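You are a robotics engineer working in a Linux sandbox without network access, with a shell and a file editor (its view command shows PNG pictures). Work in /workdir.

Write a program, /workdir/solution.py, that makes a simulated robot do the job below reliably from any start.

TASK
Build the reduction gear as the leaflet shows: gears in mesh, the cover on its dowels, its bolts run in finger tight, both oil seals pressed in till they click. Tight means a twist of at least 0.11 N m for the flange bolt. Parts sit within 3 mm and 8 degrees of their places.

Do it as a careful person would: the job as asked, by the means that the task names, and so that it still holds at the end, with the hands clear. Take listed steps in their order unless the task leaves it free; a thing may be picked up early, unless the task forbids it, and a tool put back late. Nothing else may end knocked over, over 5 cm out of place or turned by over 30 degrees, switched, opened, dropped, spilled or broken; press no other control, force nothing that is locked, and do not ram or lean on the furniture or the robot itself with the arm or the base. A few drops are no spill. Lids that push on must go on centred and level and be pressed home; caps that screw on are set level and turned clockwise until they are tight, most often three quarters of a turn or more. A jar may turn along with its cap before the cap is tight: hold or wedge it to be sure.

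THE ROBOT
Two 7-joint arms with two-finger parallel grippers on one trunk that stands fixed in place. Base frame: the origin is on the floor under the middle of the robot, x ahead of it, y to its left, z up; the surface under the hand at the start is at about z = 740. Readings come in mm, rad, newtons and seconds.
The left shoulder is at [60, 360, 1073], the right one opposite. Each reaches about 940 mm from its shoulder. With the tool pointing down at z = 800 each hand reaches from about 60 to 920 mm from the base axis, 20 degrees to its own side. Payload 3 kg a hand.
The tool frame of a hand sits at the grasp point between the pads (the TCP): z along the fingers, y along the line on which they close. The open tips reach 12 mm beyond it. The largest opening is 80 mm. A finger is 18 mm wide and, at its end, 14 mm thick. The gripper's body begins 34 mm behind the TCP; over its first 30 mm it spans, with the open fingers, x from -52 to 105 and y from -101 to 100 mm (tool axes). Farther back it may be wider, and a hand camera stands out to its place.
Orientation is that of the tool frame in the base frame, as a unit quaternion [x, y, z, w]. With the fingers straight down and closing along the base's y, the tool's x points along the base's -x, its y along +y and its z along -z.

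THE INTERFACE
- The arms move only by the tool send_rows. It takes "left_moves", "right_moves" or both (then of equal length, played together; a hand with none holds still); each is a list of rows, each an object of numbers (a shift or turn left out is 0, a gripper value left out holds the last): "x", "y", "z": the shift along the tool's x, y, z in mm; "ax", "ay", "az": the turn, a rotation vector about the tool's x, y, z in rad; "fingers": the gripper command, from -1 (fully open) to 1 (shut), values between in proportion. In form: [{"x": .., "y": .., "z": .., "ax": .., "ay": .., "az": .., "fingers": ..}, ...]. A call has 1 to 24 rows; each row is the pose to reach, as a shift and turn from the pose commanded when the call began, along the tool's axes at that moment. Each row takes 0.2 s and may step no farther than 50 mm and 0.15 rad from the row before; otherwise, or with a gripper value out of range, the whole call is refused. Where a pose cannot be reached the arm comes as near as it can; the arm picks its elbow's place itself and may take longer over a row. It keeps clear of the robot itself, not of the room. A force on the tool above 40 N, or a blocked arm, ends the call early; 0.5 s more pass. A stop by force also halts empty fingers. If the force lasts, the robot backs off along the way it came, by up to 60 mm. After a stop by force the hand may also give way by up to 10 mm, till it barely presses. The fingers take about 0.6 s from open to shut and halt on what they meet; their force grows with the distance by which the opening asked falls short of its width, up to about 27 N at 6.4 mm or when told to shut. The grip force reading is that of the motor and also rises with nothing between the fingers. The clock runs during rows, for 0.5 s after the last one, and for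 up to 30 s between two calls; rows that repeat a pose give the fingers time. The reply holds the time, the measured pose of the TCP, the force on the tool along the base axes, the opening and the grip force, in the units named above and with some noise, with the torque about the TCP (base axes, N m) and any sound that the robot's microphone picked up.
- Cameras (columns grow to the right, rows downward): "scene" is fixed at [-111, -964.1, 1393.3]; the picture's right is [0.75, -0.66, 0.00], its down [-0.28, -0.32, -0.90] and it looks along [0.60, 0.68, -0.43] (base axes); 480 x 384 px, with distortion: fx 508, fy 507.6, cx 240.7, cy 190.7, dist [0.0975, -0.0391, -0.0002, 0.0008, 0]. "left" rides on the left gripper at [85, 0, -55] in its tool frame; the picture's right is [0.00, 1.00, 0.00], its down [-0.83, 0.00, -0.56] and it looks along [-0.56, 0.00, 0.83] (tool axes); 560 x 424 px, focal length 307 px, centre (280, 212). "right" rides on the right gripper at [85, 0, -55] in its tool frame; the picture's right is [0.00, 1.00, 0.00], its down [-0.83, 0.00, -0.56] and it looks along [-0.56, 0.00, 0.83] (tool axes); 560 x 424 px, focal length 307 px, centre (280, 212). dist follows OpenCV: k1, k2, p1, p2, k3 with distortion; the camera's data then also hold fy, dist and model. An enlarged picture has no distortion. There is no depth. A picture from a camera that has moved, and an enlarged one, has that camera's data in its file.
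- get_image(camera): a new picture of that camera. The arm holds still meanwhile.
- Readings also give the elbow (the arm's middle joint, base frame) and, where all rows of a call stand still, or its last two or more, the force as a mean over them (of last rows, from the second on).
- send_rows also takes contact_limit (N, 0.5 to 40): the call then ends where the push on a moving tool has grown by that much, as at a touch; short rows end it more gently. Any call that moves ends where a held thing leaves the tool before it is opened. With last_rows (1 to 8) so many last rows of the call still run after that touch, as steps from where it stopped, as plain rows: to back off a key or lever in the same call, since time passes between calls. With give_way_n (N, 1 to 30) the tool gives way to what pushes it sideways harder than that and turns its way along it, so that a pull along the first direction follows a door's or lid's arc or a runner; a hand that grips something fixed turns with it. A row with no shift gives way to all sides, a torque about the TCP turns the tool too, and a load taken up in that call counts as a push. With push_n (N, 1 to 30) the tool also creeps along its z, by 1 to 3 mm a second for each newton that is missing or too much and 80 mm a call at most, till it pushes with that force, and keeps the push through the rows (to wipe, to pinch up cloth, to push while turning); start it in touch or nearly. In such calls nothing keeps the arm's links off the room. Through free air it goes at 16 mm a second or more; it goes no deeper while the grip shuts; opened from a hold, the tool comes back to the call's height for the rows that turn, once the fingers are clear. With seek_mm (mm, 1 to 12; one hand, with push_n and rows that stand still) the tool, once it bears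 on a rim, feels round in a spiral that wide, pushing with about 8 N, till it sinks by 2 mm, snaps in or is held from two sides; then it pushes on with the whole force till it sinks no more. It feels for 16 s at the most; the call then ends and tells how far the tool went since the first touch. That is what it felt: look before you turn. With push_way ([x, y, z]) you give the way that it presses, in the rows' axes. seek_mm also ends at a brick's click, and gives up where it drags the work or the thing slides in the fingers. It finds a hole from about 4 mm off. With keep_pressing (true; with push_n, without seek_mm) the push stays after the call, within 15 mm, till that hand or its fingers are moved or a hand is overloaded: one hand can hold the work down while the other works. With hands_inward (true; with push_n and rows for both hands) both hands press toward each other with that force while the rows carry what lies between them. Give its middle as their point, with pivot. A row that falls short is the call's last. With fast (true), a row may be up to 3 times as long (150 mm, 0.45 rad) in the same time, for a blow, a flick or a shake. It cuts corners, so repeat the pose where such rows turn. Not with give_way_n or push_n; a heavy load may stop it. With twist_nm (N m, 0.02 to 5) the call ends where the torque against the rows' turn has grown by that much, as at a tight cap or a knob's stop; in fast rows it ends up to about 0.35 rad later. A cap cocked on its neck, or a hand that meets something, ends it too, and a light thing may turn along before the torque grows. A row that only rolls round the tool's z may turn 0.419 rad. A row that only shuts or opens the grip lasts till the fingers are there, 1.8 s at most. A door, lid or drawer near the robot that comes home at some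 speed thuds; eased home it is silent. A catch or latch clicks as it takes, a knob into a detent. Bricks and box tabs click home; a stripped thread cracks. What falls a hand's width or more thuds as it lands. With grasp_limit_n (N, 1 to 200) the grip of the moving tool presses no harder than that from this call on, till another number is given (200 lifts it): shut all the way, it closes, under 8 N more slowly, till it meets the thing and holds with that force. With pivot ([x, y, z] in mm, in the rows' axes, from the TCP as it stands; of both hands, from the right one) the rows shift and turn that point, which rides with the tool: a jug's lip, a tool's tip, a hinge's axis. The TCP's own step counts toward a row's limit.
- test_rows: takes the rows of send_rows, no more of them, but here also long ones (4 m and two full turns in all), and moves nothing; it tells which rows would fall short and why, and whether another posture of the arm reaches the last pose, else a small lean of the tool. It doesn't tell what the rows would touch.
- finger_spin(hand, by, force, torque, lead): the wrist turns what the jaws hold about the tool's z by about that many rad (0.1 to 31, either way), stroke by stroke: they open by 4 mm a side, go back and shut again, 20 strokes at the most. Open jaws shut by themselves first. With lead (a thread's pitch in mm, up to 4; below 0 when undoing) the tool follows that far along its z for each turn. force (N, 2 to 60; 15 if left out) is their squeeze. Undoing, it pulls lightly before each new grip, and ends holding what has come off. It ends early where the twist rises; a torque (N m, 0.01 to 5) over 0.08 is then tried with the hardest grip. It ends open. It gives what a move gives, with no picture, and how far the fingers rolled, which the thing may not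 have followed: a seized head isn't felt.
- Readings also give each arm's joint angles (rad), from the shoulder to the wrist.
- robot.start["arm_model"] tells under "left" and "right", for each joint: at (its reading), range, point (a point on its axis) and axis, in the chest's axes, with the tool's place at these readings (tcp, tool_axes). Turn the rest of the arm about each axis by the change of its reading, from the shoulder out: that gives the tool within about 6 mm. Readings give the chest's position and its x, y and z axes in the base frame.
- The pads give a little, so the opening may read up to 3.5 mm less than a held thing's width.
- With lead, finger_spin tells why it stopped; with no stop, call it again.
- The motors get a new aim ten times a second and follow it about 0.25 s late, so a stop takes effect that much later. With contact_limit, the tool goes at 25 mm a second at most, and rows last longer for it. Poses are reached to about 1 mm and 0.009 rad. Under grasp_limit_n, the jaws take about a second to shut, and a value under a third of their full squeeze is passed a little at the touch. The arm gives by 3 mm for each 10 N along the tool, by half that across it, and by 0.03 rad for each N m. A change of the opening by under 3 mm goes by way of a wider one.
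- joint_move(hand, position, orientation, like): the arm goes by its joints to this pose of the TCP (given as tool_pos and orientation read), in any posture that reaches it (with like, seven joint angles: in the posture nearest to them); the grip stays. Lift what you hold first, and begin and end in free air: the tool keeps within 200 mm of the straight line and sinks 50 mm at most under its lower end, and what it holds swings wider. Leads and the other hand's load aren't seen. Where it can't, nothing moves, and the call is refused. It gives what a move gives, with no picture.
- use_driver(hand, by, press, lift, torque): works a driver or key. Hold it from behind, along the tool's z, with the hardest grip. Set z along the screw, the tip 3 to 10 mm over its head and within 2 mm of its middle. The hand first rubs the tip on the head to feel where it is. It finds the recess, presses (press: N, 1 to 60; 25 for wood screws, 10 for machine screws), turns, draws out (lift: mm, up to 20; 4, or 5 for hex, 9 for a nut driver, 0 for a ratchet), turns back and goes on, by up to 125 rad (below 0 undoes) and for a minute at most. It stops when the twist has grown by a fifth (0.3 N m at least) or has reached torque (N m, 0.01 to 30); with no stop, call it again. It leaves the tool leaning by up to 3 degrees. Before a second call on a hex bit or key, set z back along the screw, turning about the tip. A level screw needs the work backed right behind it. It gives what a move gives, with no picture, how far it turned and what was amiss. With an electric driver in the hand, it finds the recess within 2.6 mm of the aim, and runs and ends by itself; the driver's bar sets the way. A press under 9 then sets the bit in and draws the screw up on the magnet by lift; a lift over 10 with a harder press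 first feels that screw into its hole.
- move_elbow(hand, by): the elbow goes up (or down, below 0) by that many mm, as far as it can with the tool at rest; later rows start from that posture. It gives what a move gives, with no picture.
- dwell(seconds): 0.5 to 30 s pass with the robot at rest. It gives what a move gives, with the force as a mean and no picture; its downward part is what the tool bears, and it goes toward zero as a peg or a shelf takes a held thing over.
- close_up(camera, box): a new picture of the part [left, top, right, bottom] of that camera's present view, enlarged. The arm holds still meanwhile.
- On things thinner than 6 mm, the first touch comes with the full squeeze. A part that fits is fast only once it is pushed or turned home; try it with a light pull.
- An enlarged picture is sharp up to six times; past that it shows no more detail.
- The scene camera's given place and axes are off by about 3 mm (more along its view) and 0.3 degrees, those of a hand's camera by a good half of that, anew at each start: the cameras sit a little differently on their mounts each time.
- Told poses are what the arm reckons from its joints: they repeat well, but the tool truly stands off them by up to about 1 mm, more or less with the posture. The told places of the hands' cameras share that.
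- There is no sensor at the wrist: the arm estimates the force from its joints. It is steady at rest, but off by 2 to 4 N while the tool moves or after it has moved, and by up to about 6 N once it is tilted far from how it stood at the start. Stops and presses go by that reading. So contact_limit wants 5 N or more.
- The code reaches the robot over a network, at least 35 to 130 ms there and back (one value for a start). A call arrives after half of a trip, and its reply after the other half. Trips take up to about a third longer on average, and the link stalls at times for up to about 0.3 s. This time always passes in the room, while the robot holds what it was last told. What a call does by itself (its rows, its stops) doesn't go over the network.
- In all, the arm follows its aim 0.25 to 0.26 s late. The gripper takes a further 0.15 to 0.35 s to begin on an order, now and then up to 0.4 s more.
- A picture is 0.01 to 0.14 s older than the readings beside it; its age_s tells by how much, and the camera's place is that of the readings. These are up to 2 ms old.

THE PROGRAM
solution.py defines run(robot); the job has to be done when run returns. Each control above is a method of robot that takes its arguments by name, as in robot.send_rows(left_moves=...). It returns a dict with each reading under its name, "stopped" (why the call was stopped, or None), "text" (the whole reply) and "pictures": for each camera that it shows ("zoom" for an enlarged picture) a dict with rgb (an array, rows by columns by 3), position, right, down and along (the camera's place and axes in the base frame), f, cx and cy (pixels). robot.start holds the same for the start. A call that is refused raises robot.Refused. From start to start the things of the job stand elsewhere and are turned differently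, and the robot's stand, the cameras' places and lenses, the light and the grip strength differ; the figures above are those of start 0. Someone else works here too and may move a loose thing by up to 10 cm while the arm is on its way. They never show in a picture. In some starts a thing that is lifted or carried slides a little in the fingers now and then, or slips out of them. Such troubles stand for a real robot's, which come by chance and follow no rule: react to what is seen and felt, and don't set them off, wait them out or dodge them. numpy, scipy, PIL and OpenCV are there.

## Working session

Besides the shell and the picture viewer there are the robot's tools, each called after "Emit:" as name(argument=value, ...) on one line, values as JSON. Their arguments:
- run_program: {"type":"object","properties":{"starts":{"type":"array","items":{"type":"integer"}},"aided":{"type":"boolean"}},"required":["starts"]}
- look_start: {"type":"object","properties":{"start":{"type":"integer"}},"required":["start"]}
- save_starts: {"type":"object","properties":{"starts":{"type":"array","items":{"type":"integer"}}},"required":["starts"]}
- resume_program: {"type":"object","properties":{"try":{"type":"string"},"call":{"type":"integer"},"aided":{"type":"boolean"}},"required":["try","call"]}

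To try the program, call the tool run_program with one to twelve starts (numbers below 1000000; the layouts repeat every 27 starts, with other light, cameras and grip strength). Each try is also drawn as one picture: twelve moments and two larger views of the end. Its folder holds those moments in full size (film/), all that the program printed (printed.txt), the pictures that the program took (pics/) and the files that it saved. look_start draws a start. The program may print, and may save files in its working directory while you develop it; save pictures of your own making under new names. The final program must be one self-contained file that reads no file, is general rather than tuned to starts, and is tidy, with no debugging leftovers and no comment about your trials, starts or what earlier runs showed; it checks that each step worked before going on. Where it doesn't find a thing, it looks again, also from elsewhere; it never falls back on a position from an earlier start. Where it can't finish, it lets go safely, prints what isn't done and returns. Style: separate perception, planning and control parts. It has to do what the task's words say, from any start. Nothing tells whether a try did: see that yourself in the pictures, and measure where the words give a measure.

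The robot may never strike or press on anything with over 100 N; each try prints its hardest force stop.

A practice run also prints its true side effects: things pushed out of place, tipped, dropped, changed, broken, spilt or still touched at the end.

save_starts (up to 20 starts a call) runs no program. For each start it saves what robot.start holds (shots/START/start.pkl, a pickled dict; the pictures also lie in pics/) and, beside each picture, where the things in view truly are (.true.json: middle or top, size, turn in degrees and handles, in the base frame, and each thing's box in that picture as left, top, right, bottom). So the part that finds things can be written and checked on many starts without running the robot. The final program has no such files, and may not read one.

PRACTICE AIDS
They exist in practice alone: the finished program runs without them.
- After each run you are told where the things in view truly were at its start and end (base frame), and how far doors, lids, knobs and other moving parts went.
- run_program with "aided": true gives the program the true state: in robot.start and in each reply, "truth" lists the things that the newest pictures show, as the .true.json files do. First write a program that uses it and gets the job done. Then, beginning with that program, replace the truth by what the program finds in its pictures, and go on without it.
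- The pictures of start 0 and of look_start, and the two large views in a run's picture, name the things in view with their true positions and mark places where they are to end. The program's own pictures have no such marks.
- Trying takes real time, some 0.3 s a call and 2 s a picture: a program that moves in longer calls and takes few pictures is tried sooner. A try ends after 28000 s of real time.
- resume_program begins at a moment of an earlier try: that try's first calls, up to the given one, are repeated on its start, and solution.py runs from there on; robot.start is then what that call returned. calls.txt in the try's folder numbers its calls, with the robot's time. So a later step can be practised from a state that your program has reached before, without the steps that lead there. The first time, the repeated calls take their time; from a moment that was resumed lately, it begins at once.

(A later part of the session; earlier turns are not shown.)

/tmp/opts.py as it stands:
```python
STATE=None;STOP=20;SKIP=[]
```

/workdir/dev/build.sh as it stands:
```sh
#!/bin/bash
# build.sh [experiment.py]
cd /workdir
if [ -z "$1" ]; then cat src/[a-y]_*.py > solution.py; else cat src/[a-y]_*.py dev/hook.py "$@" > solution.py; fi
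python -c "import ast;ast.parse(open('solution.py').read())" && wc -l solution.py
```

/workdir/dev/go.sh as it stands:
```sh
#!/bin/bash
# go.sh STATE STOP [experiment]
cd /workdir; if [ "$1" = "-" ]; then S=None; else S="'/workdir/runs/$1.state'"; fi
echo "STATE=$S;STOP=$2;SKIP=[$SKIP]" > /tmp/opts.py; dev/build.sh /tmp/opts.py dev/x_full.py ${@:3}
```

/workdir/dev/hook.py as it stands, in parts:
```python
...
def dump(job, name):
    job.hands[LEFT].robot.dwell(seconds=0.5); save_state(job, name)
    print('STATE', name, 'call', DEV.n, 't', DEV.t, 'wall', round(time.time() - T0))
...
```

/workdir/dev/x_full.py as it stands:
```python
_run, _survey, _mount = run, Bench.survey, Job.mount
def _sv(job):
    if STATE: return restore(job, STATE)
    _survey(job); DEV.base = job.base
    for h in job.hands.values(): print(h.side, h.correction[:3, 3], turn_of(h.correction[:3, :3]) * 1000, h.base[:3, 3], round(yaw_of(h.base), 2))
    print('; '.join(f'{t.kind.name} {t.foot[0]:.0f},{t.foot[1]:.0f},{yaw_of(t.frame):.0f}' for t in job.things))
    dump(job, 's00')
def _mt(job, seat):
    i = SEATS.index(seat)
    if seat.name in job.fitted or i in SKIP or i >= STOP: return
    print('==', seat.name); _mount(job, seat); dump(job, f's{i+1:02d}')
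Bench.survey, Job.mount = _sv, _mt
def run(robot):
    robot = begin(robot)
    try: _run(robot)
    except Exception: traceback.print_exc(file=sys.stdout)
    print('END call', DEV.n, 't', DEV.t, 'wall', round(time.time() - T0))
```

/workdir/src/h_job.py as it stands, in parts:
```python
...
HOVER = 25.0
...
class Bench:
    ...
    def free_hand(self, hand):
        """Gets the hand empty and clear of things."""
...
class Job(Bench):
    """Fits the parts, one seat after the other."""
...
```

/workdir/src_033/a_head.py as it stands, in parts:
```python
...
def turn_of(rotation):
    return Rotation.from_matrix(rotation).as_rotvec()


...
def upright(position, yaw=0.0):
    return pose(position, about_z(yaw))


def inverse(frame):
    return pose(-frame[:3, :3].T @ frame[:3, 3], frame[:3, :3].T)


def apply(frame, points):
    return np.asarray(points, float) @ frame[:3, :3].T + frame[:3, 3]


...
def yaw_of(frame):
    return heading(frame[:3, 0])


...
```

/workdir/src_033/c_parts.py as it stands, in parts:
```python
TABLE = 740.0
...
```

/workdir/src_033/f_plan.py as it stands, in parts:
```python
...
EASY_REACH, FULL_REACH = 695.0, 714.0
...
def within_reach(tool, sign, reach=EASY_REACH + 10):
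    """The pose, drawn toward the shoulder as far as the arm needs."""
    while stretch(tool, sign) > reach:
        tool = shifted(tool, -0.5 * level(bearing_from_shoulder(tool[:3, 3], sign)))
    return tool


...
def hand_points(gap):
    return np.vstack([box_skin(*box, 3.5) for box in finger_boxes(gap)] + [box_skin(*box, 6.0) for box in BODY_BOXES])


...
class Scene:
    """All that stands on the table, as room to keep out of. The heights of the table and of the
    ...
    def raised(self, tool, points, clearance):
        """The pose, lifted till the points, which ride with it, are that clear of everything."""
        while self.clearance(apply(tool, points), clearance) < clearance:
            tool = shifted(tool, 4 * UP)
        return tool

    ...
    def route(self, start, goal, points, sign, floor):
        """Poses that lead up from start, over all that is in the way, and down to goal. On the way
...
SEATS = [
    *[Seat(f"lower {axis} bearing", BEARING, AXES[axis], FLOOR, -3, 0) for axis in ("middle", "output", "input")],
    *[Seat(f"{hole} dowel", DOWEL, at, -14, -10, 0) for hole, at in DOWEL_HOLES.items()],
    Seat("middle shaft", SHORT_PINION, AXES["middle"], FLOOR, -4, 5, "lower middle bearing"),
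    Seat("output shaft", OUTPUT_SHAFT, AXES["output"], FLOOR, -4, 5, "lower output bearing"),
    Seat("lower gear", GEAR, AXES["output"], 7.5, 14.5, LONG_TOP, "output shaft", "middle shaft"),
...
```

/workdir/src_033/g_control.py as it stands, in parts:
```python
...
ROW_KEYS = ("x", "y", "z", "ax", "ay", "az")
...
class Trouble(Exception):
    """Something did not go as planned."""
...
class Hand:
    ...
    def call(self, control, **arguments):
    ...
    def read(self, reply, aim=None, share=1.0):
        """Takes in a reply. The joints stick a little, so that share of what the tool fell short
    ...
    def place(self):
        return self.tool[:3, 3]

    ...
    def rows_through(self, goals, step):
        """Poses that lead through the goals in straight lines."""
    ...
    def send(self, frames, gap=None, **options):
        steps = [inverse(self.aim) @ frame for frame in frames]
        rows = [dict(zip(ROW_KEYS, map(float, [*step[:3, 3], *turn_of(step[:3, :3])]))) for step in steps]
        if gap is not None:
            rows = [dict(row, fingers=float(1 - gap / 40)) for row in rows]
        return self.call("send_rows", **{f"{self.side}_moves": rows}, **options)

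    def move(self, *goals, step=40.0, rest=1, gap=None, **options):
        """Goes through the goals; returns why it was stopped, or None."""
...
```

View /workdir/dev/a.png

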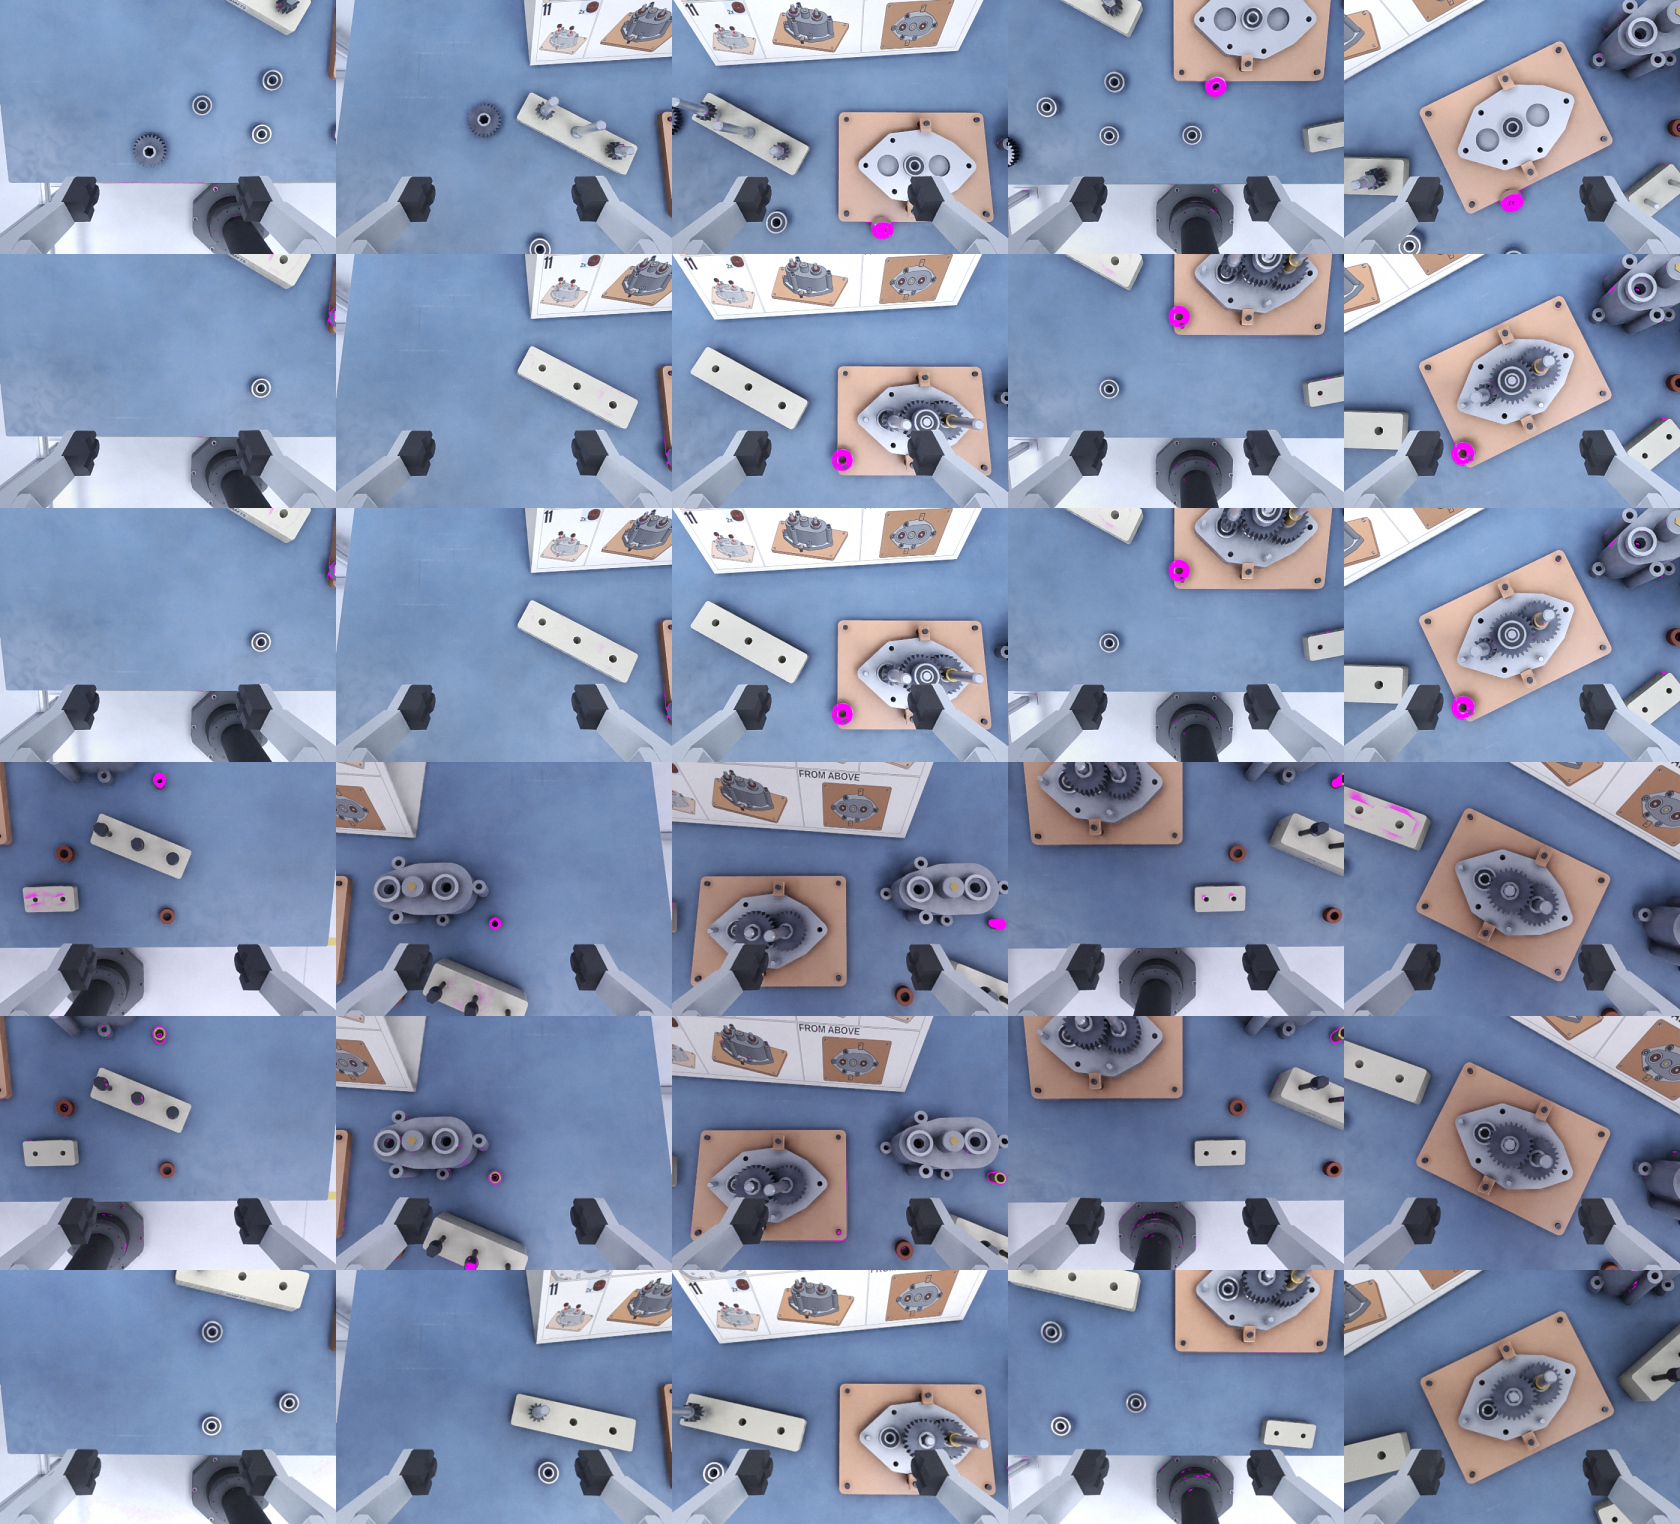

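```bash
cd /workdir && cat > dev/x_inject.py <<'EOF'

_insert, _dropped, _mt2 = Job.insert, set(), Job.mount
def _ins(job, hand, seat, move):
    i = SEATS.index(seat)
    if i not in DROPS or i in _dropped or move.part.stray: return _insert(job, hand, seat, move)
    _dropped.add(i); load = hand.load
    rng = np.random.default_rng(int(abs(hand.place[0] * 10 + hand.place[1] * 100)) + i)
    goal = upright(apply(hand.base, (*seat.at, seat.entry + HOVER)), yaw_of(move.target)) @ inverse(load.held)
    scene = Scene(job.things); points = np.vstack([hand_points(round(hand.gap)), load.points])
    goal = within_reach(scene.raised(goal, points, 8), hand.sign, FULL_REACH)
    frames = hand.rows_through(scene.route(hand.tool, goal, points, hand.sign, TABLE + 25), 30); n = len(frames)
    row = min(int(rng.integers(2, 12)), n - 3); frames = frames[:row + 3]
    rows = [dict(zip(ROW_KEYS, map(float, [*s[:3, 3], *turn_of(s[:3, :3])]))) for s in (inverse(hand.aim) @ f for f in frames)]
    for r in rows[row:]: r['fingers'] = float(1 - (load.grip.width + 14) / 40)
    hand.load = None
    hand.read(hand.call('send_rows', **{hand.side + '_moves': rows}))
    print('DROPPED', load.shape.name, 'row', row, 'of', n, 'from', move.part.foot, 'near', hand.place)
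    raise Trouble('dropped on purpose')
def _mt3(job, seat):
    if any(name and name not in job.fitted for name in (seat.guide, seat.mate)): return
    try: _mt2(job, seat)
    except Trouble as t:
        print('FAILED', seat.name, t); dump(job, f'fail{SEATS.index(seat):02d}')
        for h in job.hands.values():
            if h.load is not None: job.free_hand(h)
Job.insert, Job.mount = _ins, _mt3
if not RUN_IN: Job.run_in = lambda job, seat: None
EOF
echo "DROPS=[3,4,5,6,9,10];RUN_IN=False" > /tmp/d.py; dev/go.sh - 11 /tmp/d.py dev/x_inject.py
```

```text
2382 solution.py
```

Emit:
run_program(starts=[44,45,46,54,55,56])

```text
start 44: the program ran to its end; ended at 1820 s after 692 calls; force stops 0; side effects: none; picture: runs/034_start44/film.png
truly, at the start (base frame, mm): shaft bearing middle [661.0, 97.0, 745.0], turned -84.0 degrees; shaft bearing middle [778.0, 163.0, 745.0], turned -81.0 degrees; shaft bearing middle [578.0, 176.0, 745.0], turned -86.0 degrees; shaft bearing middle [684.0, 199.0, 745.0], turned -83.0 degrees; shaft bearing middle [589.0, 291.0, 745.0], turned -64.0 degrees; shaft bearing middle [732.0, 333.0, 745.0], turned -104.0 degrees; long pinion shaft middle [842.0, 314.0, 788.0], turned -92.0 degrees; short pinion shaft middle [839.0, 190.0, 771.0], turned -92.0 degrees; output shaft middle [841.0, 252.0, 788.0], turned -92.0 degrees; large gear middle [710.0, 435.0, 747.0], turned -93.0 degrees; large gear middle [794.0, 439.0, 747.0], turned -56.0 degrees; spacer sleeve middle [912.0, -392.0, 747.0], turned -103.0 degrees; gear cover middle [860.0, -244.0, 776.0], turned -68.0 degrees; dowel pin middle [610.0, -57.0, 758.0], turned -68.0 degrees; dowel pin middle [627.0, -97.0, 758.0], turned -68.0 degrees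; flange bolt middle [702.0, -268.0, 779.0], turned -91.0 degrees
truly, at the end (base frame, mm): shaft bearing middle [661.0, 97.0, 745.0], turned -84.0 degrees; shaft bearing middle [790.0, 0.0, 764.0], turned -93.0 degrees; shaft bearing middle [578.0, 176.0, 745.0], turned -86.0 degrees; shaft bearing middle [790.0, -39.0, 764.0], turned -111.0 degrees; shaft bearing middle [588.0, 291.0, 745.0], turned -64.0 degrees; shaft bearing middle [790.0, 39.0, 764.0], turned -78.0 degrees; long pinion shaft middle [840.0, 315.0, 788.0], turned -91.0 degrees; short pinion shaft middle [616.0, 252.0, 753.0], turned 2.0 degrees; output shaft middle [790.0, -39.0, 803.0], turned -12.0 degrees; large gear middle [710.0, 435.0, 747.0], turned -93.0 degrees; large gear middle [794.0, 439.0, 747.0], turned -56.0 degrees; spacer sleeve middle [791.0, -39.0, 792.0], turned -23.0 degrees; gear cover middle [860.0, -244.0, 776.0], turned -68.0 degrees; dowel pin middle [755.0, 46.0, 778.0], turned -93.0 degrees; dowel pin middle [746.0, -20.0, 764.0], turned -125.0 degrees; flange bolt middle [702.0, -268.0, 779.0], turned -91.0 degrees

start 45: the program ran to its end; ended at 3968 s after 1511 calls; force stops 0; side effects: gb spacer on the floor; picture: runs/034_start45/film.png
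truly, at the start (base frame, mm): shaft bearing middle [640.0, 87.0, 745.0], turned -90.0 degrees; shaft bearing middle [652.0, 179.0, 745.0], turned -71.0 degrees; shaft bearing middle [574.0, 194.0, 745.0], turned -87.0 degrees; shaft bearing middle [715.0, 204.0, 745.0], turned -105.0 degrees; shaft bearing middle [573.0, 278.0, 745.0], turned -69.0 degrees; shaft bearing middle [746.0, 308.0, 745.0], turned -93.0 degrees; long pinion shaft middle [825.0, 309.0, 788.0], turned -92.0 degrees; short pinion shaft middle [820.0, 186.0, 771.0], turned -92.0 degrees; output shaft middle [823.0, 248.0, 788.0], turned -92.0 degrees; large gear middle [584.0, 355.0, 747.0], turned -76.0 degrees; large gear middle [674.0, 390.0, 747.0], turned -82.0 degrees; spacer sleeve middle [900.0, -371.0, 747.0], turned -85.0 degrees; gear cover middle [836.0, -233.0, 776.0], turned -90.0 degrees; dowel pin middle [624.0, -159.0, 758.0], turned -79.0 degrees; dowel pin middle [632.0, -203.0, 758.0], turned -79.0 degrees; flange bolt middle [682.0, -275.0, 779.0], turned -70.0 degrees
truly, at the end (base frame, mm): shaft bearing middle [790.0, -39.0, 764.0], turned -123.0 degrees; shaft bearing middle [790.0, 38.0, 764.0], turned -27.0 degrees; shaft bearing middle [574.0, 194.0, 745.0], turned -87.0 degrees; shaft bearing middle [790.0, 0.0, 764.0], turned -117.0 degrees; shaft bearing middle [573.0, 278.0, 745.0], turned -69.0 degrees; shaft bearing middle [746.0, 308.0, 745.0], turned -93.0 degrees; short pinion shaft middle [828.0, -33.0, 776.0], turned 180.0 degrees; output shaft middle [790.0, -39.0, 803.0], turned -99.0 degrees; large gear middle [584.0, 355.0, 747.0], turned -76.0 degrees; large gear middle [674.0, 390.0, 747.0], turned -82.0 degrees; gear cover middle [836.0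, -233.0, 776.0], turned -90.0 degrees; dowel pin middle [790.0, 72.0, 764.0], turned -77.0 degrees; dowel pin middle [746.0, -20.0, 764.0], turned -93.0 degrees; flange bolt middle [682.0, -275.0, 779.0], turned -70.0 degrees; flange bolt middle [698.0, -320.0, 779.0], turned -70.0 degrees; flange bolt middle [714.0, -366.0, 779.0], turned -70.0 degrees

start 46: the program ran to its end; ended at 1195 s after 487 calls; force stops 0; side effects: none; picture: runs/034_start46/film.png
truly, at the start (base frame, mm): shaft bearing middle [584.0, 78.0, 745.0], turned -94.0 degrees; shaft bearing middle [665.0, 175.0, 745.0], turned -74.0 degrees; shaft bearing middle [590.0, 209.0, 745.0], turned -96.0 degrees; shaft bearing middle [685.0, 238.0, 745.0], turned -102.0 degrees; shaft bearing middle [661.0, 325.0, 745.0], turned -119.0 degrees; shaft bearing middle [720.0, 347.0, 745.0], turned -102.0 degrees; long pinion shaft middle [805.0, 312.0, 788.0], turned -93.0 degrees; short pinion shaft middle [799.0, 188.0, 771.0], turned -93.0 degrees; output shaft middle [802.0, 250.0, 788.0], turned -93.0 degrees; large gear middle [694.0, 439.0, 747.0], turned -64.0 degrees; large gear middle [878.0, 419.0, 747.0], turned -86.0 degrees; spacer sleeve middle [789.0, -426.0, 747.0], turned -122.0 degrees; gear cover middle [886.0, -281.0, 776.0], turned -98.0 degrees; dowel pin middle [612.0, -171.0, 758.0], turned -54.0 degrees; dowel pin middle [638.0, -206.0, 758.0], turned -54.0 degrees; flange bolt middle [733.0, -227.0, 779.0], turned -84.0 degrees
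truly, at the end (base frame, mm): shaft bearing middle [790.0, 38.0, 764.0], turned -34.0 degrees; shaft bearing middle [665.0, 175.0, 745.0], turned -74.0 degrees; shaft bearing middle [590.0, 209.0, 745.0], turned -96.0 degrees; shaft bearing middle [685.0, 238.0, 745.0], turned -102.0 degrees; shaft bearing middle [790.0, 0.0, 764.0], turned -142.0 degrees; shaft bearing middle [790.0, -38.0, 764.0], turned -158.0 degrees; long pinion shaft middle [785.0, 269.0, 788.0], turned -88.0 degrees; short pinion shaft middle [787.0, 146.0, 771.0], turned -77.0 degrees; output shaft middle [790.0, -38.0, 803.0], turned -12.0 degrees; large gear middle [694.0, 439.0, 747.0], turned -64.0 degrees; spacer sleeve middle [790.0, -38.0, 792.0], turned -32.0 degrees; gear cover middle [886.0, -281.0, 776.0], turned -98.0 degrees; dowel pin middle [767.0, 40.0, 778.0], turned -3.0 degrees; dowel pin middle [746.0, -20.0, 764.0], turned -81.0 degrees; flange bolt middle [739.0, -274.0, 779.0], turned -84.0 degrees; flange bolt middle [744.0, -322.0, 779.0], turned -84.0 degrees

start 54: the program ran to its end; ended at 1598 s after 640 calls; force stops 0; side effects: none; picture: runs/034_start54/film.png
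truly, at the start (base frame, mm): shaft bearing middle [620.0, 62.0, 745.0], turned -61.0 degrees; shaft bearing middle [682.0, 181.0, 745.0], turned -107.0 degrees; shaft bearing middle [765.0, 180.0, 745.0], turned -81.0 degrees; shaft bearing middle [700.0, 246.0, 745.0], turned -123.0 degrees; shaft bearing middle [587.0, 311.0, 745.0], turned -123.0 degrees; shaft bearing middle [625.0, 213.0, 745.0], turned -109.0 degrees; long pinion shaft middle [826.0, 296.0, 788.0], turned -86.0 degrees; short pinion shaft middle [835.0, 173.0, 771.0], turned -86.0 degrees; output shaft middle [830.0, 235.0, 788.0], turned -86.0 degrees; large gear middle [680.0, 426.0, 747.0], turned -55.0 degrees; large gear middle [858.0, 432.0, 747.0], turned -112.0 degrees; spacer sleeve middle [868.0, -373.0, 747.0], turned -71.0 degrees; gear cover middle [828.0, -247.0, 776.0], turned -88.0 degrees; dowel pin middle [683.0, -183.0, 758.0], turned -85.0 degrees; dowel pin middle [687.0, -226.0, 758.0], turned -85.0 degrees; flange bolt middle [729.0, -294.0, 779.0], turned -119.0 degrees
truly, at the end (base frame, mm): shaft bearing middle [790.0, -38.0, 764.0], turned -129.0 degrees; shaft bearing middle [790.0, 38.0, 764.0], turned -63.0 degrees; shaft bearing middle [790.0, 0.0, 764.0], turned -93.0 degrees; shaft bearing middle [625.0, 213.0, 745.0], turned -109.0 degrees; long pinion shaft middle [826.0, 296.0, 788.0], turned -86.0 degrees; short pinion shaft middle [800.0, 37.0, 795.0], turned -110.0 degrees; output shaft middle [830.0, 235.0, 788.0], turned -86.0 degrees; large gear middle [858.0, 432.0, 747.0], turned -112.0 degrees; spacer sleeve middle [868.0, -373.0, 747.0], turned -71.0 degrees; gear cover middle [828.0, -247.0, 776.0], turned -88.0 degrees; dowel pin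 middle [790.0, 72.0, 764.0], turned -89.0 degrees; dowel pin middle [655.0, 0.0, 744.0], turned 18.0 degrees; flange bolt middle [729.0, -294.0, 779.0], turned -119.0 degrees; flange bolt middle [706.0, -336.0, 779.0], turned -119.0 degrees; flange bolt middle [682.0, -378.0, 779.0], turned -119.0 degrees; oil seal middle [603.0, -246.0, 745.0], turned -87.0 degrees

start 55: the program ran to its end; ended at 3680 s after 1282 calls; force stops 0; side effects: none; picture: runs/034_start55/film.png
truly, at the start (base frame, mm): shaft bearing middle [621.0, 152.0, 745.0], turned -70.0 degrees; shaft bearing middle [727.0, 171.0, 745.0], turned -79.0 degrees; shaft bearing middle [570.0, 205.0, 745.0], turned -95.0 degrees; shaft bearing middle [705.0, 247.0, 745.0], turned -88.0 degrees; shaft bearing middle [631.0, 303.0, 745.0], turned -59.0 degrees; shaft bearing middle [704.0, 328.0, 745.0], turned -84.0 degrees; long pinion shaft middle [791.0, 318.0, 788.0], turned -81.0 degrees; short pinion shaft middle [810.0, 196.0, 771.0], turned -81.0 degrees; output shaft middle [801.0, 257.0, 788.0], turned -81.0 degrees; large gear middle [709.0, 403.0, 747.0], turned -84.0 degrees; large gear middle [929.0, 427.0, 747.0], turned -88.0 degrees; spacer sleeve middle [706.0, -260.0, 747.0], turned -70.0 degrees; gear cover middle [869.0, -271.0, 776.0], turned -94.0 degrees; dowel pin middle [627.0, -69.0, 758.0], turned -83.0 degrees; dowel pin middle [632.0, -113.0, 758.0], turned -83.0 degrees; flange bolt middle [724.0, -323.0, 779.0], turned -84.0 degrees
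truly, at the end (base frame, mm): shaft bearing middle [790.0, 38.0, 764.0], turned -20.0 degrees; shaft bearing middle [790.0, 0.0, 764.0], turned -91.0 degrees; shaft bearing middle [570.0, 205.0, 745.0], turned -95.0 degrees; shaft bearing middle [790.0, -38.0, 764.0], turned -134.0 degrees; shaft bearing middle [631.0, 303.0, 745.0], turned -59.0 degrees; shaft bearing middle [704.0, 328.0, 745.0], turned -84.0 degrees; long pinion shaft middle [791.0, 318.0, 788.0], turned -81.0 degrees; short pinion shaft middle [651.0, 48.0, 752.0], turned 3.0 degrees; output shaft middle [790.0, -39.0, 803.0], turned -102.0 degrees; large gear middle [709.0, 403.0, 747.0], turned -84.0 degrees; spacer sleeve middle [790.0, -38.0, 792.0], turned -85.0 degrees; gear cover middle [869.0, -271.0, 776.0], turned -94.0 degrees; dowel pin middle [790.0, 72.0, 764.0], turned -150.0 degrees; dowel pin middle [724.0, -26.0, 754.0], turned -25.0 degrees; flange bolt middle [724.0, -323.0, 779.0], turned -84.0 degrees; flange bolt middle [729.0, -371.0, 779.0], turned -84.0 degrees

start 56: the program ran to its end; ended at 2370 s after 847 calls; force stops 0; side effects: none; picture: runs/034_start56/film.png
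truly, at the start (base frame, mm): shaft bearing middle [671.0, 158.0, 745.0], turned -70.0 degrees; shaft bearing middle [650.0, 100.0, 745.0], turned -79.0 degrees; shaft bearing middle [594.0, 199.0, 745.0], turned -95.0 degrees; shaft bearing middle [669.0, 250.0, 745.0], turned -98.0 degrees; shaft bearing middle [615.0, 285.0, 745.0], turned -100.0 degrees; shaft bearing middle [688.0, 316.0, 745.0], turned -85.0 degrees; long pinion shaft middle [798.0, 313.0, 788.0], turned -69.0 degrees; short pinion shaft middle [842.0, 197.0, 771.0], turned -69.0 degrees; output shaft middle [820.0, 255.0, 788.0], turned -69.0 degrees; large gear middle [682.0, 397.0, 747.0], turned -107.0 degrees; large gear middle [797.0, 398.0, 747.0], turned -94.0 degrees; spacer sleeve middle [827.0, -424.0, 747.0], turned -87.0 degrees; gear cover middle [842.0, -253.0, 776.0], turned -83.0 degrees; dowel pin middle [671.0, -176.0, 758.0], turned -125.0 degrees; dowel pin middle [646.0, -212.0, 758.0], turned -125.0 degrees; flange bolt middle [690.0, -326.0, 779.0], turned -97.0 degrees
truly, at the end (base frame, mm): shaft bearing middle [790.0, -38.0, 764.0], turned -105.0 degrees; shaft bearing middle [650.0, 100.0, 745.0], turned -79.0 degrees; shaft bearing middle [790.0, 38.0, 764.0], turned -60.0 degrees; shaft bearing middle [615.0, 285.0, 745.0], turned -100.0 degrees; shaft bearing middle [790.0, 0.0, 764.0], turned -66.0 degrees; short pinion shaft middle [830.0, -21.0, 776.0], turned -176.0 degrees; output shaft middle [790.0, -39.0, 803.0], turned 126.0 degrees; large gear middle [682.0, 397.0, 747.0], turned -107.0 degrees; large gear middle [797.0, 398.0, 747.0], turned -94.0 degrees; spacer sleeve middle [790.0, -39.0, 792.0], turned -18.0 degrees; gear cover middle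 [842.0, -253.0, 776.0], turned -83.0 degrees; dowel pin middle [784.0, 61.0, 778.0], turned -82.0 degrees; dowel pin middle [655.0, -44.0, 744.0], turned -45.0 degrees; flange bolt middle [690.0, -326.0, 779.0], turned -97.0 degrees; flange bolt middle [684.0, -374.0, 779.0], turned -97.0 degrees; flange bolt middle [679.0, -422.0, 779.0], turned -97.0 degrees
```

```bash
cd /workdir; cat > dev/brief.sh <<'EOF'
#!/bin/bash
# brief.sh RUNDIR [width]
grep -v -E "^  [0-9]+ (gap|stroke|push)|^STATE|^  v[0-9_]+ (refine|standing|held)|^     middle|^(left|right) \[|^base and| lower err [^j]*$|straighten" /workdir/runs/$1/log.txt | cut -c1-${2:-190}
EOF
chmod +x dev/brief.sh; dev/brief.sh 034_start44 | sed -n '/left dowel/,$p' | head -150
```

```text
== left dowel
  plan left dowel strain 24.5 lean 18 pick -21 place -52 
DROPPED dowel row 7 of 10 from [610.1  -55.67 744.24] near [790.39  71.07 817.85]
left dowel: dropped on purpose
  v0146_16 seated dowel 0.15 [  0.01  71.49 -10.76] yaw -0.0 tilt [-0.1  -0.06]
  v0148_17 seated dowel 0.59 [  0.04  71.48 -22.68] yaw -0.0 tilt [-0.28 -0.15]
  v0150_18 seated dowel 0.51 [  0.07  71.55 -22.19] yaw 0.0 tilt [-0.12  0.68]
== near dowel
  plan right dowel strain 22.4 lean 18 pick 9 place -4 
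DROPPED dowel row 2 of 7 from [626.27 -97.89 744.04] near [723.47 -36.18 816.81]
near dowel: dropped on purpose
  v0166_20 seated dowel 0.17 [-43.95 -20.01 -14.92] yaw -0.0 tilt [0.49 0.23]
  v0169_21 seated dowel 0.24 [-43.9  -19.98  -9.24] yaw -0.0 tilt [0.99 0.28]
  v0172_22 seated dowel 0.10 [-43.84 -19.82  -8.44] yaw 0.0 tilt [-0.15  0.52]
  v0182_23 best cover 0.80 [  70.35 -237.51  -23.18] yaw 21.8 tilt [-0.09  0.05]
  search0182 right guesses 5 2 s [666. -56. 744.] | [666. -56. 744.] | [ 700. -366.  818.] | [668. -56. 744.] | [ 700. -322.  818.]
  v0188_24 stray dowel 0.28 [-172.67  -95.48    3.78] yaw -2.0 tilt [ -0.56 -46.22]
  v0194_25 stray dowel 0.60 [-114.92  -65.22  -15.45] yaw 32.9 tilt [-22.05  51.26]
  v0200_26 stray dowel 0.47 [-125.45  -39.34  -21.62] yaw 20.8 tilt [ 18.95 -53.99]
  plan right dowel strain 60.8 lean 94 pick -71 place -171 DETOUR to [668.81   2.29 744.  ]
  v0218_27 stray dowel 0.58 [-150.78   -1.51  -19.67] yaw 105.8 tilt [56.5   9.49]
  plan left dowel strain 34.2 lean 94 pick 10 place 130 DETOUR to [663.93 -10.78 744.  ]
  v0233_28 stray dowel 0.59 [-124.66  -11.53  -17.95] yaw 42.3 tilt [-37.37  43.12]
  plan right dowel strain 30.6 lean -40 pick -49 place -84 
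  235 lower err [-0.2  -0.19  0.35] F [-1.2  0.9 -1.3] j [ 1.48  1.41 -0.98  1.48  0.08  0.83 -1.34] bend 65
  236 lower err [-0.2   0.11  2.85] F [-2.8 -0.5  1.1] j [ 1.48  1.41 -0.98  1.47  0.08  0.82 -1.33] bend 65
near dowel: the fingers met something beside the dowel
  v0250_29 best cover 0.80 [  70.19 -237.12  -23.21] yaw 21.8 tilt [-0.05  0.03]
  search0250 right guesses 9 1 s [654.  -8. 744.] | [656.  -4. 744.] | [654.  -4. 744.] | [ 698. -320.  818.] | [ 700. -364.  818.] | [ 692. -318.  808.]
  v0254_30 stray dowel 0.57 [-124.55  -10.52  -18.13] yaw 40.7 tilt [-37.03  43.53]
  v0259_31 stray dowel 0.52 [-143.     11.97  -20.91] yaw 41.2 tilt [ 36.08 -44.49]
  plan left dowel strain 50.7 lean -86 pick 129 place -11 DETOUR to [668.75  -2.64 744.  ]
  v0274_32 stray dowel 0.52 [-120.02   -5.61  -19.51] yaw -102.1 tilt [-56.17  11.28]
  plan right dowel strain 27.1 lean -40 pick -11 place -84 
  276 lower err [ 0.26 -0.36 -0.45] F [0.3 0.7 0.9] j [ 1.47  1.25 -0.89  1.9   0.11 -0.05 -1.86] bend 38
  277 lower err [ 0.06  0.34 -0.35] F [1.  0.  1.8] j [ 1.47  1.26 -0.89  1.89  0.11 -0.05 -1.85] bend 38
  287 lower err [-0.16  1.07 -0.16] F [-1.7  3.6  3.3] j [ 0.51  1.06 -0.23  1.24  0.98  0.95 -1.91] bend 49
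  v0292_35 seated dowel 0.81 [-43.95 -20.04 -14.  ] yaw 139.1 tilt [ 0.1 -0.2]
== middle shaft
  plan left short pinion shaft strain 23.9 lean 16 pick 13 place -12 
DROPPED short pinion shaft row 6 of 9 from [838.08 191.28 744.37] near [790.23  -0.56 849.52]
middle shaft: dropped on purpose
  v0307_37 seated short pinion shaft 0.08 [-0.01 -0.03 -7.02] yaw 108.6 tilt [0.16 0.12]
  v0309_38 seated short pinion shaft 0.24 [-0.01  0.01  3.77] yaw -147.5 tilt [-0.27  0.31]
  v0311_39 seated short pinion shaft 0.08 [ 0.05  0.04 -7.76] yaw 78.2 tilt [ 0.04 -0.08]
  search0321 left guesses 3 2 s [838. 138. 754.] | [838. 138. 754.] | [838. 138. 754.]
  v0325_40 stray short pinion shaft 0.17 [ 51.62 149.19  30.19] yaw -1.1 tilt [ 1.31 49.31]
  v0329_41 stray short pinion shaft 0.39 [ 33.42 154.37  -5.48] yaw 52.7 tilt [ 40.89 -37.54]
  v0340_42 best cover 0.79 [  70.69 -237.76  -23.38] yaw 21.9 tilt [-0.05  0.04]
  search0340 right guesses 2 1 s [836. 140. 754.] | [838. 136. 754.]
  v0344_43 stray short pinion shaft 0.51 [ 33.51 152.98  -3.31] yaw 64.2 tilt [ 40.68 -37.06]
  v0349_44 stray short pinion shaft 0.42 [ 33.89 154.32  -4.07] yaw 56.7 tilt [ 40.38 -37.39]
  plan left short pinion shaft strain 74.8 lean 115 pick -43 place -43 DETOUR to [590.64 242.95 753.79]
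  356 lower err [-0.03  0.39 23.98] F [-2.5 -0.7 -0.4] j [-0.38  0.62  0.43  2.32 -0.72 -0.08 -3.23] bend -14
  v0362_45 stray short pinion shaft 0.29 [-190.13  228.1   -22.76] yaw 2.9 tilt [2.73 5.9 ]
middle shaft: the short pinion shaft is gone
  search0374 left guesses 2 2 s [592. 244. 754.] | [592. 218. 754.]
  v0378_46 stray short pinion shaft 0.32 [-188.96  233.27  -24.19] yaw -0.7 tilt [0. 0.]
  v0382_47 stray short pinion shaft 0.32 [-188.44  232.16  -24.19] yaw -5.2 tilt [-0.  0.]
  v0386_48 stray short pinion shaft 0.33 [-189.12  232.75  -24.19] yaw 2.6 tilt [-0. -0.]
  v0397_49 best cover 0.80 [  70.62 -237.45  -23.36] yaw 21.9 tilt [-0.07  0.03]
  search0397 right guesses 1 3 s [ 512. -370.  754.]
  v0401_50 stray short pinion shaft 0.16 [-246.56 -355.48    0.28] yaw -64.7 tilt [-57.29  -0.11]
  search0412 left guesses 5 5 s [522. 334. 754.] | [590. 250. 754.] | [592. 224. 754.] | [528. 572. 754.] | [ 982. -110.  814.]
  v0416_51 stray short pinion shaft 0.15 [-231.24  318.96  -15.49] yaw 1.0 tilt [-56.75   0.29]
  v0420_52 stray short pinion shaft 0.23 [-199.47  235.3   -22.07] yaw 3.9 tilt [12.93 -3.03]
  v0424_53 stray short pinion shaft 0.31 [-188.92  232.3   -24.19] yaw -5.5 tilt [-0. -0.]
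  v0428_54 stray short pinion shaft 0.13 [-270.95  571.84   20.4 ] yaw -180.0 tilt [53.26 -0.05]
  v0439_55 best cover 0.82 [  70.42 -238.21  -23.31] yaw 22.0 tilt [-0.08 -0.05]
  search0439 right guesses 4 3 s [756.  24. 778.] | [986. -52. 794.] | [ 524. -342.  754.] | [ 720. -312.  788.]
  v0443_56 stray short pinion shaft 0.18 [ 4.44 35.63 15.35] yaw 175.1 tilt [-49.38  -4.91]
  v0447_57 stray short pinion shaft 0.33 [216.57 -44.76 -28.58] yaw 4.1 tilt [-5.62  6.09]
  v0451_58 stray short pinion shaft 0.11 [-275.26 -300.77    5.81] yaw 1.6 tilt [  1.65 -57.16]
  v0455_59 stray short pinion shaft 0.21 [ -40.43 -318.      3.7 ] yaw -1.2 tilt [-55.38   0.92]
  search0466 left guesses 5 1 s [596. 238. 754.] | [596. 210. 754.] | [520. 612. 754.] | [840. 350. 754.] | [978.  38. 754.]
  v0470_60 stray short pinion shaft 0.32 [-188.97  232.47  -24.19] yaw 2.0 tilt [-0. -0.]
  v0474_61 stray short pinion shaft 0.23 [-194.23  221.16  -21.52] yaw 2.0 tilt [ 7.63 13.4 ]
  v0478_62 stray short pinion shaft 0.21 [-243.26  592.71    9.34] yaw 179.9 tilt [-56.33  -0.12]
  v0482_63 stray short pinion shaft 0.17 [ 44.36 360.66   0.24] yaw -1.4 tilt [ -1.35 -57.27]
  v0493_64 best cover 0.79 [  70.52 -238.07  -23.4 ] yaw 21.9 tilt [-0.12  0.02]
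  search0493 right guesses 11 1 s [764.  28. 778.] | [994. -30. 814.] | [810.  38. 778.] | [982. -58. 794.] | [ 992. -124.  754.] | [792. -86. 778.]
  v0497_65 stray short pinion shaft 0.26 [ 6.37 46.55 10.21] yaw -62.8 tilt [-26.74 -33.11]
  v0501_66 stray short pinion shaft 0.35 [239.87 -30.4   44.12] yaw 162.8 tilt [-52.39   6.88]
  v0505_67 stray short pinion shaft 0.37 [  4.48  46.97 -35.47] yaw 0.6 tilt [ -6.13 -12.86]
  v0509_68 stray short pinion shaft 0.33 [194.71 -56.01  25.63] yaw 0.4 tilt [-7.33 19.1 ]
FAILED middle shaft a short pinion shaft is nowhere to be seen
== output shaft
  plan left output shaft strain 22.8 lean 16 pick 8 place -12 
DROPPED output shaft row 2 of 12 from [840.38 252.73 744.5 ] near [820.4  137.27 869.83]
output shaft: dropped on purpose
  search0531 left guesses 7 3 s [686. 238. 750.] | [684. 236. 750.] | [664. 212. 750.] | [592. 246. 750.] | [592. 216. 750.] | [686. 252. 750.]
  v0535_70 stray output shaft 0.22 [ 60.14 212.79  74.07] yaw -3.7 tilt [ 3.94 44.01]
  v0539_71 stray output shaft 0.51 [-94.72 270.69 -14.08] yaw -16.5 tilt [-14.01 -55.45]
  v0543_72 stray output shaft 0.53 [-94.56 270.91 -13.64] yaw -15.8 tilt [-13.97 -55.5 ]
  plan left output shaft strain 27.1 lean -86 pick 76 place 76 DETOUR to [710.75 312.56 750.  ]
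output shaft: the fingers met something beside the output shaft
  search0558 left guesses 9 3 s [684. 238. 750.] | [684. 236. 750.] | [658. 212. 750.] | [592. 246. 750.] | [592. 216. 750.] | [686. 254. 750.]
  v0562_73 stray output shaft 0.53 [-94.38 270.84 -13.12] yaw -15.8 tilt [-14.08 -55.46]
  v0566_74 stray output shaft 0.51 [-94.6  270.98 -13.31] yaw -15.2 tilt [-14.04 -55.47]
  plan left output shaft strain 29.3 lean -86 pick 76 place 76 DETOUR to [710.8  312.55 750.  ]
  v0580_75 stray output shaft 0.50 [-79.04 312.27 -14.2 ] yaw -14.8 tilt [-13.59 -55.59]
  plan left output shaft strain 30.5 lean -40 pick 76 place 88 
  582 lower err [-0.16  0.26 -0.03] F [-0.1  0.8 -1.8] j [ 1.17  1.28 -0.93  1.66  0.04  0.81 -1.25] bend 64
  583 lower err [-0.16  0.06 -0.43] F [-0.1  1.4 -0.8] j [ 1.16  1.29 -0.92  1.66  0.04  0.81 -1.25] bend 64
  592 lower err [-0.65  0.36  0.23] F [-4.1  0.4  0.3] j [ 0.45  1.18 -0.15  0.92  1.    1.02 -1.75] bend 55
  v0596_78 seated output shaft 0.77 [ -0.31 -38.35  -2.39] yaw 46.4 tilt [ 0.11 -0.07]
  601 move right z 119.1 err [-0.75 -0.52 -6.68] F [ 1.5  1.  -0.8] gap 4.1 j [ 0.62  1.02 -0.34  1.05  0.3   0.99 -3.02] {}
  v0604_79 seated output shaft 0.72 [ -0.28 -38.47  -1.78] yaw 40.3 tilt [0.04 0.11]
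output shaft: the output shaft stays too high
  search0616 left guesses 5 2 s [612. 256. 750.] | [612. 248. 750.] | [838. 334. 764.] | [ 778. -104.  761.] | [814. 242. 764.]
  v0620_80 stray output shaft 0.68 [ -0.03 -38.33  -3.71] yaw 44.3 tilt [0.08 0.17]
  v0625_81 stray output shaft 0.63 [ -0.15 -38.97  -3.96] yaw 49.3 tilt [ 0.27 -0.09]
  plan right output shaft strain 22.3 lean 16 pick 7 place 8 
  v0640_84 seated output shaft 0.78 [  0.27 -38.92  -4.83] yaw 47.6 tilt [ 0.04 -0.02]
== sleeve
  plan right sleeve strain 35.0 lean 30 pick -36 place 8 
DROPPED sleeve row 8 of 18 from [ 911.59 -392.36  740.09] near [ 844.99 -202.89  890.62]
sleeve: dropped on purpose
  v0665_86 best cover 0.78 [  69.48 -237.66  -23.33] yaw 21.8 tilt [-0.05  0.06]
  search0665 right guesses 4 3 s [ 868. -258.  809.] | [ 868. -268.  809.] | [630. -94. 760.] | [614. -54. 760.]
  v0669_87 stray sleeve 0.68 [  76.51 -259.78   36.77] yaw 5.6 tilt [-2.14  3.57]
  v0673_88 stray sleeve 0.61 [  76.21 -259.68   37.37] yaw -1.1 tilt [-1.21  3.65]
  plan right sleeve strain 36.2 lean 28 pick -61 place 8 
  675 lower err [ 0.18 -0.26 -0.13] F [-0.2 -1.1 -0.4] j [ 0.58  1.28 -0.71  0.95  0.15  0.93 -1.8 ] bend 57
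  676 lower err [ 0.29  0.2  -0.14] F [-0.8 -0.2  0.2] j [ 0.58  1.29 -0.71  0.94  0.15  0.93 -1.8 ] bend 57
  v0688_91 seated sleeve 0.57 [  0.18 -38.92  18.41] yaw 66.9 tilt [-0.31 -0.1 ]
Not done: middle shaft, lower gear, upper gear, input shaft, upper middle bearing, upper output bearing, upper input bearing, cover, right bolt, near bolt, far bolt, output seal, input seal.
END call 692 t 1820.0 wall 3065
```

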